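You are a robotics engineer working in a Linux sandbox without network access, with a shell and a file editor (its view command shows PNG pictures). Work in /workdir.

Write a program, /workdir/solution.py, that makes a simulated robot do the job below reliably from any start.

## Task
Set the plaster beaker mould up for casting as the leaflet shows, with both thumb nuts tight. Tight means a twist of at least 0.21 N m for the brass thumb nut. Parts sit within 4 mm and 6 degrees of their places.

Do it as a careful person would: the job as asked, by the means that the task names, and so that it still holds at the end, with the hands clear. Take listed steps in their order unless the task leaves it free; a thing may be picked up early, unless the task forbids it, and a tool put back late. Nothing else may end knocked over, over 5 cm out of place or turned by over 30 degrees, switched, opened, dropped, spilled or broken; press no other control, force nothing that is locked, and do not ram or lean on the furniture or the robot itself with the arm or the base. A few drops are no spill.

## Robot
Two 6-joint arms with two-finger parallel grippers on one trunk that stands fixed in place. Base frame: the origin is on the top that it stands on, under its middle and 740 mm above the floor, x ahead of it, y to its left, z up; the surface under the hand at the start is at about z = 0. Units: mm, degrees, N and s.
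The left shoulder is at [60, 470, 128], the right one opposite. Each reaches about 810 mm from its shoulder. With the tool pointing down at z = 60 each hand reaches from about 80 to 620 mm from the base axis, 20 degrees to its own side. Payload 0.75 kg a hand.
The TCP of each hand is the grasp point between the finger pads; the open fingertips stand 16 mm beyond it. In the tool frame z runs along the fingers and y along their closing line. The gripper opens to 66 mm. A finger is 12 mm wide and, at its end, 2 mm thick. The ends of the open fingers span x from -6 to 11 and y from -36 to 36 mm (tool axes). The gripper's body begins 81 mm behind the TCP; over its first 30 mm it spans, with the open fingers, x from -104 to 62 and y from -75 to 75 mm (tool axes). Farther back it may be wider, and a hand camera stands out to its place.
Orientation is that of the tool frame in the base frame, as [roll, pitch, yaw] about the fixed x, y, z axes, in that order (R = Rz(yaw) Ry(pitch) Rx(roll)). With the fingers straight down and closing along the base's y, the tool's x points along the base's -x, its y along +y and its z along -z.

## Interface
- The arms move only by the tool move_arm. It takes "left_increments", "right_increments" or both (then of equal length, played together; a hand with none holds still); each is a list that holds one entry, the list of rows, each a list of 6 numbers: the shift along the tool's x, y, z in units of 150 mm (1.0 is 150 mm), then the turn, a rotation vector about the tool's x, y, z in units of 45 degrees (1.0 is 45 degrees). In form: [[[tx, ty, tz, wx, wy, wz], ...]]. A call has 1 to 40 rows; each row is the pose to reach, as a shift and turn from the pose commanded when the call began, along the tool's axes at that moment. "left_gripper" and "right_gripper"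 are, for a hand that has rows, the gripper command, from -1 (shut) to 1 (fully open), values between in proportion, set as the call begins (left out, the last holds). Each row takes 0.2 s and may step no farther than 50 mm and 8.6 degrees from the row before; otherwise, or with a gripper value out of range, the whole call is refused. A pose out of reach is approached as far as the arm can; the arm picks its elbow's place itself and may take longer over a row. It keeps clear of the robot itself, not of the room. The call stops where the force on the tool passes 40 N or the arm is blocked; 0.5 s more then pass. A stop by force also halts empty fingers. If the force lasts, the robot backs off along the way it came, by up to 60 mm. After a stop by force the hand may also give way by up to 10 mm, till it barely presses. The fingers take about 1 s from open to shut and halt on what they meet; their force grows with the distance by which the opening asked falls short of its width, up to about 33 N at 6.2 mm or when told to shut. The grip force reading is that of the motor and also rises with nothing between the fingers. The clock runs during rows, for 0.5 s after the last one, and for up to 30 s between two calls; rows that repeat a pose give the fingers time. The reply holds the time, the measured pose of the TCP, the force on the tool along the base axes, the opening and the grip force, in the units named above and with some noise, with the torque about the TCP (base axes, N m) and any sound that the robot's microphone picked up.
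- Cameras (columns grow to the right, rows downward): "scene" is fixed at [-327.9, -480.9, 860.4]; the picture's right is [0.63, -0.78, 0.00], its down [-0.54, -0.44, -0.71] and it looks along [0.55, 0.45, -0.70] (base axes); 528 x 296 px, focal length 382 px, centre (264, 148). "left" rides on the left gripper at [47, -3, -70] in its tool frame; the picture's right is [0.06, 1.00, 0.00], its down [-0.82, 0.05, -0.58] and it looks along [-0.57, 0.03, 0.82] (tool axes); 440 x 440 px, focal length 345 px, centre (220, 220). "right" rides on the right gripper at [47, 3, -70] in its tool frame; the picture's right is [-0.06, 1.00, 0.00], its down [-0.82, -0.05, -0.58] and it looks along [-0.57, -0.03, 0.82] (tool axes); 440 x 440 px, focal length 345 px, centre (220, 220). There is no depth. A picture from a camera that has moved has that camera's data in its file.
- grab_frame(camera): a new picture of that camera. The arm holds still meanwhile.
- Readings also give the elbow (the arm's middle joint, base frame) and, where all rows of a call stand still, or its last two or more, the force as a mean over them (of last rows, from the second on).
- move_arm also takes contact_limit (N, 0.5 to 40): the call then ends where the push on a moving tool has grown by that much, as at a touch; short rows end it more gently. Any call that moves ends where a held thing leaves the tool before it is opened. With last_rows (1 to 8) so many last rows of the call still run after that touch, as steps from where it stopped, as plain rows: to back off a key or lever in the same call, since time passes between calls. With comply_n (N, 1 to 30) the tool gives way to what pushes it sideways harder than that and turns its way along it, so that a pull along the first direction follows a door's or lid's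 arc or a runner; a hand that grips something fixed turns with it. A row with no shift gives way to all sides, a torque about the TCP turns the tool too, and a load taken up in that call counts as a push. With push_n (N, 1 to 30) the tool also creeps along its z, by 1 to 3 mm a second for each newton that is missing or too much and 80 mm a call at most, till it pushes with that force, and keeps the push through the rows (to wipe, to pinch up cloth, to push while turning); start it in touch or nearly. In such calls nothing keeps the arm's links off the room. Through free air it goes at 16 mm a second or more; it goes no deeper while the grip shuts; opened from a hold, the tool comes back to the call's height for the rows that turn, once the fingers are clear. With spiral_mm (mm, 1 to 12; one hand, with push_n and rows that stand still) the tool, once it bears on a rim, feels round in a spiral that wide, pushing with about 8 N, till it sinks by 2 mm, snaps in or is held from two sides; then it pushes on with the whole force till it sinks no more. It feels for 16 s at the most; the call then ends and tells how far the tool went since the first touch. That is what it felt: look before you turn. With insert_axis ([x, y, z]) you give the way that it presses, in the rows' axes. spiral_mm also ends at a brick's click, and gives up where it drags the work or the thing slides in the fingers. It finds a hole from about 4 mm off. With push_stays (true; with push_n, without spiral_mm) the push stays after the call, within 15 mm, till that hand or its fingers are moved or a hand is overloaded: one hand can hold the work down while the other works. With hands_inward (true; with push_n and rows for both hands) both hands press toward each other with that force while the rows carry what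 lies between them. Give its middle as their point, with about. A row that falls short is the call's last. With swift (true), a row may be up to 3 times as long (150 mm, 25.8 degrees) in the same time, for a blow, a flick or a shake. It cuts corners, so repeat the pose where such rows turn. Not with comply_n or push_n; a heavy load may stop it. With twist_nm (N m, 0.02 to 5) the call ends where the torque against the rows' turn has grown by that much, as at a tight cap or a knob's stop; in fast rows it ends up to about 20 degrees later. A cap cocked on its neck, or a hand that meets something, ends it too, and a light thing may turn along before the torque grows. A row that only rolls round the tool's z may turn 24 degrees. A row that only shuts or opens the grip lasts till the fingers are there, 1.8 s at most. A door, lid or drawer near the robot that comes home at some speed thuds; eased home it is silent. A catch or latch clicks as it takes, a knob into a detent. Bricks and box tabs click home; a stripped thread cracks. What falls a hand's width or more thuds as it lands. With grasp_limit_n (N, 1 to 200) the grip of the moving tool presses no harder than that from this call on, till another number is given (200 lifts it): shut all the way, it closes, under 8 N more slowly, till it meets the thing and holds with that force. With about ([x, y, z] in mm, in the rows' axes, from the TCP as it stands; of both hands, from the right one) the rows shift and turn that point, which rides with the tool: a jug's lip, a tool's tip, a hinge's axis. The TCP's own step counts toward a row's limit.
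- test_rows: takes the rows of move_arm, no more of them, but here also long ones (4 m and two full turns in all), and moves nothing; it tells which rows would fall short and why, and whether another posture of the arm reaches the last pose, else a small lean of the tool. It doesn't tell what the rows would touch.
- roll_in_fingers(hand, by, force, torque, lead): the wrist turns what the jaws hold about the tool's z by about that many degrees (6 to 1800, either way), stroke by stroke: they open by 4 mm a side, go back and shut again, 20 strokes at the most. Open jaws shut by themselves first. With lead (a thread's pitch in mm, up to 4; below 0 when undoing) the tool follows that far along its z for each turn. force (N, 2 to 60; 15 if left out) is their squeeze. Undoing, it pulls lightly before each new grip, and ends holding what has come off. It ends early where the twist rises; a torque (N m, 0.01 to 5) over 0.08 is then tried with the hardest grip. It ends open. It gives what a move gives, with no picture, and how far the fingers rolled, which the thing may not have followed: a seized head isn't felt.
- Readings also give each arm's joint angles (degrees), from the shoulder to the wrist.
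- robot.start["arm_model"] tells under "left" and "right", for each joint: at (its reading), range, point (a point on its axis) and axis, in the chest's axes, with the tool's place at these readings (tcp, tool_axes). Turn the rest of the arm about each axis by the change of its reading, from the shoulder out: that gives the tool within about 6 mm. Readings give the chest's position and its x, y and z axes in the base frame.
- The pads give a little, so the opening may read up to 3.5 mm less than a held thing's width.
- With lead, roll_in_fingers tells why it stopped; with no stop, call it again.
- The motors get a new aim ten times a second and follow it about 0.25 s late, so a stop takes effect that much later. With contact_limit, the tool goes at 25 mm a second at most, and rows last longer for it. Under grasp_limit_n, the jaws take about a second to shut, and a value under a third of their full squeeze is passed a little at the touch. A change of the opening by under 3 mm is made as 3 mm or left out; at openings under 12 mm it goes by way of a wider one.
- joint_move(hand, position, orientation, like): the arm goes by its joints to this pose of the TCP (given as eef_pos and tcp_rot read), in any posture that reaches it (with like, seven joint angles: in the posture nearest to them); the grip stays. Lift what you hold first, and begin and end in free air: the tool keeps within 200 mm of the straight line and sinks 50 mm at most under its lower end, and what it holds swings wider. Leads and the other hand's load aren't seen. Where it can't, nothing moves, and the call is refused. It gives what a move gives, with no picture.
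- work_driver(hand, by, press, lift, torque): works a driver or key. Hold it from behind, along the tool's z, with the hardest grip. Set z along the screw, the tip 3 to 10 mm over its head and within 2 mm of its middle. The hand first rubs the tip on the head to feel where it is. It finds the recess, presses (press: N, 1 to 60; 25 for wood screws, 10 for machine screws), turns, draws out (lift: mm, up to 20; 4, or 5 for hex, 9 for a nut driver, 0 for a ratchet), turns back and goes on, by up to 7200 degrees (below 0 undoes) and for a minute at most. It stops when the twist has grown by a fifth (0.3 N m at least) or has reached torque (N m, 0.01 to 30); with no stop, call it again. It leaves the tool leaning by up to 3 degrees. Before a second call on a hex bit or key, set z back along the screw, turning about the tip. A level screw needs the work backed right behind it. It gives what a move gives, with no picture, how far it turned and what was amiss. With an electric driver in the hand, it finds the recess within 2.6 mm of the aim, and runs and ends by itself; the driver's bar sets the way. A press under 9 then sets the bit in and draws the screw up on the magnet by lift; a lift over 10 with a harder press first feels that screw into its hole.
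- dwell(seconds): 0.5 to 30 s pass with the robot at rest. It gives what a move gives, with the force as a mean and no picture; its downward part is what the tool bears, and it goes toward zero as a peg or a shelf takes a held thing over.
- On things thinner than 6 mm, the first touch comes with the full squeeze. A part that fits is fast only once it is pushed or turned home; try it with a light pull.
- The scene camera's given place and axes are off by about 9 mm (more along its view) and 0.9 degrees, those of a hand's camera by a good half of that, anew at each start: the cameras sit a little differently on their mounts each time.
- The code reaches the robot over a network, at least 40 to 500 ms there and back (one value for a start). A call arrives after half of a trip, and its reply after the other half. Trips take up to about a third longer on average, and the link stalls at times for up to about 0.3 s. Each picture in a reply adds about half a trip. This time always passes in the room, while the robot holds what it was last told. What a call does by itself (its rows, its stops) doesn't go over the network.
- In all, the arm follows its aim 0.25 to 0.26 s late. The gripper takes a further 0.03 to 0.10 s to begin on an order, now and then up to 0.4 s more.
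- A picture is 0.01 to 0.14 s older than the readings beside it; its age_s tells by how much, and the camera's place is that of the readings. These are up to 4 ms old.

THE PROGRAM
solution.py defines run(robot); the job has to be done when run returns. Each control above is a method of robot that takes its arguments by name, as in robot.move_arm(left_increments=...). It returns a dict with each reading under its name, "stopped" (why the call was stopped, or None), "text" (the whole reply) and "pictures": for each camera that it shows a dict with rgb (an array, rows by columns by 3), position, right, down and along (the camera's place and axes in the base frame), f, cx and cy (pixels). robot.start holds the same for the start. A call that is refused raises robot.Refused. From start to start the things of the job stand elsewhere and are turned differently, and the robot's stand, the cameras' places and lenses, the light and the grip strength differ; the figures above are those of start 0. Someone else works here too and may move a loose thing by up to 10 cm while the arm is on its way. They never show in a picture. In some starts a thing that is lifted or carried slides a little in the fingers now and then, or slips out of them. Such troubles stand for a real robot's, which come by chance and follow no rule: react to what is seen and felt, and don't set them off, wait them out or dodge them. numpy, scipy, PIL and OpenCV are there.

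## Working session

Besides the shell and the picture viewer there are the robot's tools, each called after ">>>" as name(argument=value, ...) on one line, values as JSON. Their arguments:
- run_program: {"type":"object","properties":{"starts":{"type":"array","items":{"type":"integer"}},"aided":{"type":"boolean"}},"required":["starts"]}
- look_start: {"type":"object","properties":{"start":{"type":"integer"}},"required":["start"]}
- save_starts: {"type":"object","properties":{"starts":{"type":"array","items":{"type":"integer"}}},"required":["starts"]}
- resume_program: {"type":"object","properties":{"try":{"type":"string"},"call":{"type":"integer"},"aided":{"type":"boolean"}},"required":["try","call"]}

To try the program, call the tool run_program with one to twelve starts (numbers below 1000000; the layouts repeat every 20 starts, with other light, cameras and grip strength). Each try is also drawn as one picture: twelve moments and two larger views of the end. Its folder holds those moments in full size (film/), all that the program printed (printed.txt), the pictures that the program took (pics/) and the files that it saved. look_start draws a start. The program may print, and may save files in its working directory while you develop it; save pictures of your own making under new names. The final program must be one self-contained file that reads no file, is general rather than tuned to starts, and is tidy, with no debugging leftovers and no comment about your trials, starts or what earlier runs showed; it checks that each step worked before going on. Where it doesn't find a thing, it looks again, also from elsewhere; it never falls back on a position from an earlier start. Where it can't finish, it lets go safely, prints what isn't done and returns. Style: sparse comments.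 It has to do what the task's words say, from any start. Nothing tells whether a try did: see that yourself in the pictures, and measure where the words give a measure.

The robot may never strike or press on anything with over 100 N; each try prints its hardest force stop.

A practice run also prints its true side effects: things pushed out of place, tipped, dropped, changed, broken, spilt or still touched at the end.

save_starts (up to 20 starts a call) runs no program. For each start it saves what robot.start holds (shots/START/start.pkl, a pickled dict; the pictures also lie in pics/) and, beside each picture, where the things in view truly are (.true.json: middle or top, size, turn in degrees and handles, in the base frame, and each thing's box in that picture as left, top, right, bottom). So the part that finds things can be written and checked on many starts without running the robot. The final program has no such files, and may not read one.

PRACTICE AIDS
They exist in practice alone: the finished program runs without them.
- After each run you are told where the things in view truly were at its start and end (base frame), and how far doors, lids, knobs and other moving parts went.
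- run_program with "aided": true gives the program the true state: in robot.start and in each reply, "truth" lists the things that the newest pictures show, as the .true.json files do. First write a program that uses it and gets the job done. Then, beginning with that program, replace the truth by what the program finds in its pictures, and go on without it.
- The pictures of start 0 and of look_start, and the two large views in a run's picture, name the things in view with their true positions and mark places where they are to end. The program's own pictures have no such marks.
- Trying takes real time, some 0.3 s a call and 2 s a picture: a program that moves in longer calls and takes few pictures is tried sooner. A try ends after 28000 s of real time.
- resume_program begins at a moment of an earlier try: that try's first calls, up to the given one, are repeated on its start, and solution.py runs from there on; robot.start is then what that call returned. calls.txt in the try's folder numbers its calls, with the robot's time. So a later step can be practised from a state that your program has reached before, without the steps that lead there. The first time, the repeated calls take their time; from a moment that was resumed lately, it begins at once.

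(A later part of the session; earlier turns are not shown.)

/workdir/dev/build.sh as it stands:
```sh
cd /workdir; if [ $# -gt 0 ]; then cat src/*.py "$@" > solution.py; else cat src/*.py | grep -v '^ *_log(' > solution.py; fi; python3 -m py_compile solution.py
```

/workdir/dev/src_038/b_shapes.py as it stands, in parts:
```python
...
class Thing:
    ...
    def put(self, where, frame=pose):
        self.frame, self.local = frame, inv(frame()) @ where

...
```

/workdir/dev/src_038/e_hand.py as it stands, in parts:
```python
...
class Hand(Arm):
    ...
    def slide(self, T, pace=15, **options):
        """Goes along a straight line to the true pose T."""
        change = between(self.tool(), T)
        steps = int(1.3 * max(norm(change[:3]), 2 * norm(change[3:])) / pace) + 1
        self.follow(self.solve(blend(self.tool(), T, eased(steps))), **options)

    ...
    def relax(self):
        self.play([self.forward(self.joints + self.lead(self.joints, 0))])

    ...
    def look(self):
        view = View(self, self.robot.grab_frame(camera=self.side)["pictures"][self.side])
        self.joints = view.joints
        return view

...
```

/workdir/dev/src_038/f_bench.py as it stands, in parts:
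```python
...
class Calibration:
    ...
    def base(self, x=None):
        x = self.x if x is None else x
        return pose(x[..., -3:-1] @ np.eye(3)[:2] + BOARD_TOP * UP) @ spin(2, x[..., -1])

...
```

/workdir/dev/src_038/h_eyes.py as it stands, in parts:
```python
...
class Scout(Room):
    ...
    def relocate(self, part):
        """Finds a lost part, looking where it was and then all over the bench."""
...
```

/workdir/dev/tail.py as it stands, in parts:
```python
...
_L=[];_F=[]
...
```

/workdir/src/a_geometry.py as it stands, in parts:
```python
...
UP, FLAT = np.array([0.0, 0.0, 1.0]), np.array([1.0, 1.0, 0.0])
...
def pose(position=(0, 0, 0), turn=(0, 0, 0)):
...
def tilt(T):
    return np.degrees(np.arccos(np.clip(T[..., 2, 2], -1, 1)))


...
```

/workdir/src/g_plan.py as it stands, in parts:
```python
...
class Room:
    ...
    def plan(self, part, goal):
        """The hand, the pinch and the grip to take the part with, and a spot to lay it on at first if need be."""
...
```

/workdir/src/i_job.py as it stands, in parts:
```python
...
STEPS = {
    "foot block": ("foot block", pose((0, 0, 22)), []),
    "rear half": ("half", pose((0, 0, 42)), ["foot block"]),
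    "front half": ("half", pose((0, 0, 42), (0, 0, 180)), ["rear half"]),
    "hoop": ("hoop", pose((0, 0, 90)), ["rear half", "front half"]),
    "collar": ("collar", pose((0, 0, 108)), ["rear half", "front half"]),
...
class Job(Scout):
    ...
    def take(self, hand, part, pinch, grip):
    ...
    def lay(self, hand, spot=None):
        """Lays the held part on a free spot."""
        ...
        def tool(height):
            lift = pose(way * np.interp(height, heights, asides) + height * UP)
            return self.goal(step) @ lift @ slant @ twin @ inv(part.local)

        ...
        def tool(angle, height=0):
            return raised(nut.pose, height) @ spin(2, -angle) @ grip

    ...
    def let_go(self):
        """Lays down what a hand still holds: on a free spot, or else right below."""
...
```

>>> resume_program(try="041_start135", call=163, aided=true)

```text
start 135: the program ran to its end; ended at 2020 s after 744 calls; force stops 0; side effects: none; picture: runs/042_start135/film.png
truly, at the start (base frame, mm): mould clamp base middle [368.0, 146.0, 101.0], turned 156.0 degrees; plaster foot block middle [460.0, 365.0, 29.0], turned -90.0 degrees; plaster mould half middle [352.0, 365.0, 50.0], turned -90.0 degrees; plaster mould half middle [242.0, 430.0, 50.0], turned -71.0 degrees; mould hoop middle [446.0, -308.0, 19.0], turned -26.0 degrees; plaster pouring collar middle [495.0, -24.0, 28.0], turned 176.0 degrees; wooden clamp bar middle [200.0, -196.0, 16.0], turned 48.0 degrees; slip funnel middle [465.0, -100.0, 43.0], turned -90.0 degrees; brass thumb nut middle [403.0, -118.0, 21.0], turned 82.0 degrees; brass thumb nut middle [319.0, -223.0, 21.0], turned 11.0 degrees; mould board middle [375.0, 75.0, 6.0], turned -90.0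 degrees; wooden funnel ring middle [465.0, -100.0, 24.0], turned -90.0 degrees; mould leaflet middle [640.0, 345.0, 133.0], turned -90.0 degrees
truly, at the end (base frame, mm): mould clamp base middle [368.0, 146.0, 101.0], turned 156.0 degrees; plaster foot block middle [369.0, 147.0, 51.0], turned 156.0 degrees; plaster mould half middle [456.0, 427.0, 50.0], turned -4.0 degrees; plaster mould half middle [360.0, 127.0, 92.0], turned 156.0 degrees; mould hoop middle [446.0, -308.0, 19.0], turned -26.0 degrees; plaster pouring collar middle [495.0, -24.0, 28.0], turned 176.0 degrees; wooden clamp bar middle [200.0, -196.0, 16.0], turned 48.0 degrees; slip funnel middle [465.0, -100.0, 43.0], turned -90.0 degrees; brass thumb nut middle [403.0, -118.0, 21.0], turned 82.0 degrees; brass thumb nut middle [319.0, -223.0, 21.0], turned 11.0 degrees; orange t-shirt middle [359.0, 622.0, 35.0], its own corners (two of the hem, then the upper outer ends) [[279.0, 626.0, 2.0], [356.0, 645.0, 2.0], [376.0, 521.0, 1.0], [299.0, 693.0, 3.0]], the middle of its top edge [452.0, 569.0, 2.0], 18% lying open; mould leaflet middle [640.0, 345.0, 133.0], turned -90.0 degrees; mould board middle [375.0, 75.0, 6.0], turned -90.0 degrees
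{'foot block'}
<38 found [448 364  34] 90><47 ! slip><65 found [446 360  34] 90><101 found [448 360  34] 90><137 found [446 365  34] 90><173 found [448 366  34] 90><209 found [448 359  34] 90><245 found [448 360  34] 90><281 found [446 361  34] 90><317 found [447 365  34] 90><353 found [447 361  34] 90><362 ! slip><380 found [446 363  34] 90><389 ! slip><421 found [449 368  34] 90><432 ! slip><450 found [442 347  34] 90><487 found [447 362  34] 90><522 found [447 357  34] 90><558 found [446 362  34] 90><595 found [446 363  34] 90><631 found [447 361  34] 90><668 found [448 359  34] 90><677 ! slip><695 found [449 362  34] 90><706 ! slip><724 found [433 353  34] 90>test:1975 work:1944 <run_path>.Trouble: the rear half can't be brought home
```

```bash
cd /workdir; python3 dev/log.py 042_start135 7 24 half | cut -c1-150; grep held runs/042_start135/log.txt | head -4; python3 dev/log.py 042_start135 44 47 half | cut -c1-110;  python3 dev/log.py 042_start135 731 743 half | cut -c1-110
```

```text
7 pic ([359.0, 324.0, 34.0], -144.0, 90) ([360.0, 127.0, 92.0], 156.0, 0)
8 l slide/take [375.3 312.7  89.6] t6 F [ 1.1 -0.6  3.4] Tz -0.02 w 63.1 0.1  
9 l slide/take [373.  311.9  66.5] t6 F [3.1 0.1 9. ] Tz 0.03 w 63.2 0.7  
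10 l grip/take [372.9 311.4  66.8] t6 F [ 5.3 -1.7 11.3] Tz -0.05 w 47.8 33.0  
11 l grip/take [372.9 311.4  66.8] t6 F [ 3.8 -1.7 10.4] Tz -0.04 w 47.8 33.5  
12 l slide/lift [372.3 312.   92.8] t6 F [-0.2  0.3 -7. ] Tz 0.01 w 47.8 32.8  
13 pic ([359.0, 324.0, 60.0], -145.0, 90) ([360.0, 127.0, 92.0], 156.0, 0)
14 l swing/travel [450.3 440.9  80.6] t63 F [ 1.4 -0.2  0.5] Tz -0.2 w 47.8 33.0  
15 l slide/set_down [451.5 441.6  66.7] t63 F [-5.8 -2.1 -1.3] Tz -0.15 w 47.8 33.0  
16 l lower/set_down [453.5 440.6  64.8] t63 F [-5.5 -1.1 -1.6] Tz -0.14 w 47.8 33.5  
17 l lower/set_down [453.5 440.7  62.7] t63 F [-3.9 -1.6 -0.2] Tz -0.09 w 47.8 32.7  
18 l lower/set_down [453.4 441.1  61.1] t63 F [-3.1 -0.5  2.3] Tz -0.11 w 47.8 33.3  
19 l lower/set_down [453.6 441.5  60.7] t63 F [-1.1 -0.1  2.2] Tz -0.15 w 47.8 33.2  
20 l lower/set_down [453.8 441.7  60.1] t64 F [-2.1 -1.1  4.8] Tz -0.16 w 47.8 33.0  
21 l relax/release [453.8 441.7  60.1] t64 F [ 0.3  0.9 -2.4] Tz -0.08 w 47.8 33.1  
22 l grip/release [454.2 441.7  60. ] t64 F [-3.3 -0.8 -1.1] Tz 0.08 w 62.7 0.0  
23 l slide/release [455.2 468.5  76.1] t63 F [-0.7 -0.5 -3.8] Tz 0.13 w 62.8 0.1  
24 l swing/travel [454.9 469.  107.2] t63 F [-0.6  0.  -3.7] Tz 0.09 w 62.8 0.0  
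13 held 0.86 1.2859350795831357 [-0.4  0.5 -0.2  0.2 -0.3 -0.2]
75 held 0.91 1.2904159076045634 [ 1.3  0.2  0.1 -0.  -0.4  0.6]
111 held 0.90 1.2802195685853204 [ 0.9  0.3 -0.   0.1 -0.3  0.5]
147 held 0.88 1.2899407652679844 [ 1.2  0.3  0.1 -0.  -0.2  0.3]
44 l slide/take [452.  378.3  67.8] t6 F [-1.5  1.1 10.4] Tz -0.17 w 62.7 0.1  
45 l grip/take [451.8 376.4  68.1] t6 F [-1.3  0.7  6.9] Tz -0.04 w 47.8 33.2  
46 l grip/take [451.8 376.4  68. ] t6 F [-1.6  0.   7.3] Tz -0.06 w 47.8 33.2  
47 l slide/lift [452.5 377.   97.2] t7 F [0.8 0.7 0.1] Tz -0.05 w 0.0 25.7 stopped in row 6 (left hand): the h
731 l grip/take [437.1 366.7  67.9] t6 F [ 1.5 -0.4 11.4] Tz 0.14 w 47.8 33.3  
732 l grip/take [437.1 366.7  67.9] t6 F [ 1.3 -0.5 10.9] Tz 0.13 w 47.8 33.2  
733 l slide/lift [437.2 367.   92.1] t6 F [-0.3  1.2 -7.2] Tz 0.01 w 47.8 33.0  
734 pic ([434.0, 357.0, 58.0], -7.0, 90) ([360.0, 127.0, 92.0], 156.0, 0)
735 l swing/travel [457.  440.3  82. ] t63 F [ 1.7  0.8 -0.7] Tz -0.14 w 47.8 33.1  
736 l slide/set_down [456.7 441.5  67.1] t63 F [-5.8 -2.  -0.8] Tz -0.14 w 47.8 33.2  
737 l lower/set_down [459.6 440.8  64.4] t63 F [-5.4 -1.4 -1.2] Tz -0.16 w 47.8 33.1  
738 l lower/set_down [459.5 440.9  62.6] t64 F [-4.5 -1.5 -0.4] Tz -0.11 w 47.8 33.1  
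739 l lower/set_down [459.8 440.8  61.5] t63 F [-2.2  0.3  0.5] Tz -0.12 w 47.8 32.9  
740 l lower/set_down [460.1 441.   61. ] t63 F [0.3 0.2 2.3] Tz -0.18 w 47.8 32.0  
741 l lower/set_down [460.2 441.4  60.8] t63 F [-1.2  0.2  5. ] Tz -0.17 w 47.8 32.2  
742 l relax/release [460.3 441.4  60.6] t63 F [-1.9 -1.5 -1.5] Tz 0.04 w 47.8 32.8  
743 l grip/release [460.2 441.5  60.4] t63 F [-2.4 -1.8 -1.3] Tz 0.05 w 62.7 0.1  
```

```bash
cd /workdir; cat > /tmp/t.py <<'E'
def test(J):
    p=J.parts['rear half']
    def tr(h,t):
        h.look();print(t,[(x['centre'],x['tilt']) for x in _L[-1][2]['truth'] if 'half' in x['name'] and x['centre'][2]<85],end=' ')
    def release(hand):
        part, hand.held = hand.held, None
        part.put(part.pose);hand.relax();tr(hand,'\nheld')
        hand.grip(part.pinch.opening);tr(hand,'open');T=hand.tool()
        for d in (10,20,30):
            hand.slide(pose(-d*T[:3,2]*FLAT)@T);tr(hand,d)
    J.release=release
    for k in range(2):
        try:
            h,pinch,grip,spot=J.plan(p,J.base.pose@STEPS['front half'][1]);J.take(h,p,pinch,grip);J.lay(h,spot)
        except Trouble as e:print(e);J.let_go()
        J.relocate(p)
        if tilt(p.pose)<10:break
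E
python3 dev/resume.py 041_start135 163 /tmp/t.py
```

```text
(no output)
```

>>> resume_program(try="041_start135", call=163, aided=true)

```text
start 135: the program ran to its end; ended at 478 s after 64 calls; force stops 0; side effects: none; picture: runs/043_start135/film.png
truly, at the start (base frame, mm): mould clamp base middle [368.0, 146.0, 101.0], turned 156.0 degrees; plaster foot block middle [460.0, 365.0, 29.0], turned -90.0 degrees; plaster mould half middle [352.0, 365.0, 50.0], turned -90.0 degrees; plaster mould half middle [242.0, 430.0, 50.0], turned -71.0 degrees; mould hoop middle [446.0, -308.0, 19.0], turned -26.0 degrees; plaster pouring collar middle [495.0, -24.0, 28.0], turned 176.0 degrees; wooden clamp bar middle [200.0, -196.0, 16.0], turned 48.0 degrees; slip funnel middle [465.0, -100.0, 43.0], turned -90.0 degrees; brass thumb nut middle [403.0, -118.0, 21.0], turned 82.0 degrees; brass thumb nut middle [319.0, -223.0, 21.0], turned 11.0 degrees; mould board middle [375.0, 75.0, 6.0], turned -90.0 degrees; wooden funnel ring middle [465.0, -100.0, 24.0], turned -90.0 degrees; mould leaflet middle [640.0, 345.0, 133.0], turned -90.0 degrees
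truly, at the end (base frame, mm): mould clamp base middle [368.0, 146.0, 101.0], turned 156.0 degrees; plaster mould half middle [452.0, 426.0, 50.0], turned -5.0 degrees; mould hoop middle [446.0, -308.0, 19.0], turned -26.0 degrees; wooden clamp bar middle [200.0, -196.0, 16.0], turned 48.0 degrees; slip funnel middle [465.0, -100.0, 43.0], turned -90.0 degrees; brass thumb nut middle [403.0, -118.0, 21.0], turned 82.0 degrees; brass thumb nut middle [319.0, -223.0, 21.0], turned 11.0 degrees; orange t-shirt middle [359.0, 621.0, 35.0], its own corners (two of the hem, then the upper outer ends) [[279.0, 626.0, 2.0], [356.0, 645.0, 2.0], [376.0, 521.0, 1.0], [299.0, 693.0, 3.0]], the middle of its top edge [452.0, 569.0, 2.0], 18% lying open; mould leaflet middle [640.0, 345.0, 133.0], turned -90.0 degrees; mould board middle [375.0, 75.0, 6.0], turned -90.0 degrees
stopped in row 6 (left hand): the held thing left the tool; the commanded pose is now the measured one

held [([451.0, 407.0, 57.0], 26)] open [([451.0, 408.0, 55.0], 26)] 10 [([451.0, 415.0, 54.0], 17)] 20 [([452.0, 419.0, 53.0], 11)] 30 [([452.0, 425.0, 51.0], 3)]
```

```bash
cd /workdir; ls src dev; grep -n "def release" -A45 src/i_job.py; cat dev/build.sh; cat dev/ed.py
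```

```text
dev:
base0.py
base1.py
build.sh
cal.py
chaos.py
cmp.py
ed.py
find.py
fit0.py
halves.py
held.py
hoops.py
hunt.py
lead.py
lib.py
log.py
margin.py
mont.py
plan.py
rec.py
reg.py
reheld.py
rel.py
rests.py
resume.py
show.py
solution_038.py
src_038
stiff.py
t_noise.py
t_steer.py
t_survey.py
tail.py

src:
a_geometry.py
b_shapes.py
c_vision.py
d_arm.py
e_hand.py
f_bench.py
g_plan.py
h_eyes.py
i_job.py
98:    def release(self, hand):
99-        part, hand.held = hand.held, None
100-        part.put(part.pose)
101-        hand.relax()
102-        hand.grip(part.pinch.opening)
103-        hand.slide(hand.tool(hand.leaning(backed(hand.tool(), APPROACH - 4))))
104-
105-    def lay(self, hand, spot=None):
106-        """Lays the held part on a free spot."""
107-        part = hand.held
108-        grip, cost = inv(part.local), np.inf
109-        if spot is not None:
110-            costs = self.effort(hand, part, spot @ part.kind.twins @ grip, part.pinch.opening, floor=0, spare=0)
111-            cost, spot = costs.min(), spot @ part.kind.twins[costs.argmin()]
112-        if np.isinf(cost):
113-            cost, spot = self.laying(hand, part, self.places(part, [hand], 8), grip, part.pinch.opening)
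114-        if np.isinf(cost):
115-            raise Trouble(f"there is no place to lay the {part.name}")
116-        self.go(hand, hand.leaning(raised(spot @ grip, 22)))
117-        self.set_down(hand, spot @ grip, 8)
118-
119-    def set_down(self, hand, T, height):
120-        part = hand.held
121-        hand.slide(raised(T, height), 8)
122-        hand.lower(lambda height: raised(T, height), part.local[:3, 3], 0, np.inf, -16)
123-        self.release(hand)
124-        part.lost = tilt(part.pose) > 8 or abs(part.bottom - BOARD_TOP) > 5
125-
126-    def seat(self, hand, step):
127-        part, kind = hand.held, hand.held.kind
128-        costs = self.seating(hand, part, self.goal(step), inv(part.local), -1)[:, 0]
129-        if np.isinf(costs.min()):
130-            raise Trouble(f"the {part.name} can't be seated in this grip")
131-        rolls = hand.solve(self.goal(step) @ kind.twins @ inv(part.local))[:, 5]
132-        twin = kind.twins[np.argmin(costs + abs(rolls - hand.joints[5]) / 60)]
133-        way, slant = kind.approach(twin @ inv(part.local))
134-        heights, asides, manner = [0], [0], {"entry": kind.entry}
135-        if part.shape is HALF:
136-            heights, asides, manner = (4, 13, 25, 40), (-1, 2.5, 2.5, 9), {"entry": 3}
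137-        elif part.shape is HOOP:
138-            heights, asides = (30, 32.5), (-0.3, 1.7)
139-            manner = {"entry": 27, "wiggles": [2, 3], "stride": 1.6, "push": 4}
140-
141-        def tool(height):
142-            lift = pose(way * np.interp(height, heights, asides) + height * UP)
143-            return self.goal(step) @ lift @ slant @ twin @ inv(part.local)
cd /workdir; if [ $# -gt 0 ]; then cat src/*.py "$@" > solution.py; else cat src/*.py | grep -v '^ *_log(' > solution.py; fi; python3 -m py_compile solution.py
def sub(f,*pairs):
    f='/workdir/src/'+[n for n in __import__('os').listdir('/workdir/src') if n.startswith(f+'_')][0] if len(f)==1 else f
    s=open(f).read()
    for a,b in zip(pairs[::2],pairs[1::2]):
        if isinstance(a,tuple):
            i=s.index(a[0]);j=s.index(a[1],i+1) if a[1] else len(s);s=s[:i]+b+s[j:];continue
        assert s.count(a)==1,(f,a,s.count(a));s=s.replace(a,b)
    open(f,'w').write(s)
```

```bash
cd /workdir; wc -l src/*.py; diff -r dev/src_038 src | head -300
```

```text
Tidied after 037 (ramp, Knock). Next: final build unaided
Run 038 UNAIDED final build (=dev/solution_038.py, dev/src_038): 100,102,104,105,106,107,113,115,116,119: 9/10; 107 failed (foot z51, halves 3 mm ajar, hoop never on), no force stops
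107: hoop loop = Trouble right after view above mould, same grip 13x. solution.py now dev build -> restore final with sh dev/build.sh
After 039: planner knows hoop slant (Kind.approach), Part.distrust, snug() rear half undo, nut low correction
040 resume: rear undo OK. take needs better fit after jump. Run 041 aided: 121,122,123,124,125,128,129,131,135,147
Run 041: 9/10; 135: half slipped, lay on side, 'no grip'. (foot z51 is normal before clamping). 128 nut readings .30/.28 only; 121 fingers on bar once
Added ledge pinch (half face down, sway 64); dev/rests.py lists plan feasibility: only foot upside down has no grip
   92 src/a_geometry.py
  184 src/b_shapes.py
  247 src/c_vision.py
  104 src/d_arm.py
  159 src/e_hand.py
  206 src/f_bench.py
  315 src/g_plan.py
  232 src/h_eyes.py
  428 src/i_job.py
 1967 total
diff -r dev/src_038/a_geometry.py src/a_geometry.py
2a3
> from contextlib import suppress
diff -r dev/src_038/g_plan.py src/g_plan.py
23c23
<     Rests are the spans of tilt at which it may be laid down.
---
>     Rests are the spans of tilt at which it may be laid down. Held top to bottom, it is tipped upright by the sway.
26,27c26,27
<     def __init__(self, shape, symmetry, pinches, entry, rests, drop=0, weight=0.5, squeeze=200):
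<         self.shape, self.pinches, self.rests = shape, pinches, rests
---
>     def __init__(self, shape, symmetry, pinches, entry, rests, drop=0, weight=0.5, squeeze=200, sway=36):
>         self.shape, self.pinches, self.rests, self.sway = shape, pinches, rests, sway
31a32,39
>     def approach(self, grips):
>         """The side from which the part comes to its seat, and its slant: a half foot ahead, the hoop far wall first."""
>         if self.shape is HOOP:
>             way = -np.round(grips[..., :3, 3] / (75, 60, np.inf))
>             wall = pose(-way * HOOP.holes[0].hi)
>             return way, wall @ pose(turn=5.5 * np.cross(UP, way)) @ inv(wall)
>         return (np.array([0, 1, 0]), spin(0, -1.2)) if self.shape is HALF else (np.zeros(3), pose())
> 
38c46,47
<                                  facing=FROM_BESIDE @ spin(2, 90))]
---
>                                  facing=FROM_BESIDE @ spin(2, 90)),
>                            Pinch([(0, 39, 24.2, 0)], 48, 63, 6, (2.7, 0, 15), FROM_BESIDE)]
40c49
<                  13, [(0, 14), (80, 100)], weight=2.8),
---
>                  13, [(0, 14), (80, 100)], weight=2.8, sway=64),
64c73
<         self.pinch = self.kind.pinches[0]
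---
>         self.pinch, self.failures = self.kind.pinches[0], []
72a82,86
>     def distrust(self, hand, pinch):
>         """What it costs each of the pinch's grips that the hand has failed with like ones."""
>         grips = self.kind.twins[:, None] @ pinch.grips
>         return sum(4 * (abs(between(grip, grips)).max(-1) < 15).any(0) for user, grip in self.failures if user is hand)
> 
204c218,219
<         return self.effort(hand, part, where @ part.kind.twins[:, None] @ pinch.grips, pinch.opening, floor=floor)
---
>         T = where @ part.kind.twins[:, None] @ pinch.grips
>         return self.effort(hand, part, T, pinch.opening, floor=floor) + part.distrust(hand, pinch)
208,209c223,224
<         kind = part.kind
<         T = raised(goal, kind.drop) @ kind.twins[:, None] @ grips
---
>         kind, grips = part.kind, part.kind.twins[:, None] @ grips
>         T = raised(goal, kind.drop) @ kind.approach(grips)[1] @ grips
238c253
<         sways = (-36, 0, 36) if abs(grip[2, 1]) > 0.7 else (0,)
---
>         sways = part.kind.sway * np.array([-1, 0, 1] if abs(grip[2, 1]) > 0.7 else [0])
241c256,257
<         fitting = np.any([(lo <= tilt(turns)) & (tilt(turns) <= min(hi, steepest)) for lo, hi in part.kind.rests], 0)
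---
>         rests = part.kind.rests + [(0, 94 - sways.max())] * (len(sways) > 1)
>         fitting = np.any([(lo <= tilt(turns)) & (tilt(turns) <= min(hi, steepest)) for lo, hi in rests], 0)
diff -r dev/src_038/i_job.py src/i_job.py
47c47
<             if fit.quality < 0.45:
---
>             if fit.quality < 0.45 + 0.17 * ramp(norm(fit.x[:3]), 10, 25):
59a60
>             part.failures.append((hand, grip))
126d126
<         """Sets the held part on its seat. A half comes in from the side, foot ahead; the hoop far wall first."""
133c133,134
<         slant, heights, asides, way, manner = pose(), [0], [0], np.zeros(3), {"entry": kind.entry}
---
>         way, slant = kind.approach(twin @ inv(part.local))
>         heights, asides, manner = [0], [0], {"entry": kind.entry}
135,136c136
<             slant, heights, asides, way = spin(0, -1.2), (4, 13, 25, 40), (-1, 2.5, 2.5, 9), np.array([0, 1, 0])
<             manner = {"entry": 3}
---
>             heights, asides, manner = (4, 13, 25, 40), (-1, 2.5, 2.5, 9), {"entry": 3}
138,140c138
<             way = -np.round((twin @ inv(part.local))[:3, 3] / (75, 60, np.inf))
<             wall = pose(-way * HOOP.holes[0].hi)
<             slant, heights, asides = wall @ pose(turn=5.5 * np.cross(UP, way)) @ inv(wall), (30, 32.5), (-0.3, 1.7)
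---
>             heights, asides = (30, 32.5), (-0.3, 1.7)
238a237,242
>     def snug(self, step):
>         """Whether a half stands so near the boss and its mate that the hoop can go on."""
>         if step == "rear half" and between(self.goal(step), self.parts[step].pose)[1] < 1.4 + 0.2 * self.tries[step]:
>             return True
>         return self.flush()
> 
243c247
<         return not part.lost and max(beside, above) < SEATED and (step != "front half" or self.flush())
---
>         return not part.lost and max(beside, above) < SEATED and (part.shape is not HALF or self.snug(step))
305a310,311
>             if hand.tool()[2, 3] < tool(0)[2, 3] - 2:
>                 hand.slide(tool(0))
327a334,336
>         elif step == "front half" and not self.snug("rear half"):
>             _log("UNDO rear", loud=1)
>             self.done.discard("rear half")
350c359
<         for hand in self.hands:
---
>         for hand in [hand for hand in self.hands if hand.held]:
353,355c362,365
<                 height = part.bottom - BOARD_TOP if part else 0
<                 try:
<                     if hand.held and hand.width > max(2, part.pinch.width / 3):
---
>                 height = part.bottom - BOARD_TOP
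>                 if hand.held and hand.width > max(2, part.pinch.width / 3):
>                     part.failures.append((hand, inv(part.local)))
>                     with suppress(Trouble):
357,358d366
<                 except Trouble:
<                     continue
382c390
<             elif step != "front half":
---
>             if step != "front half" and max(self.offset(step)) < 10:
```

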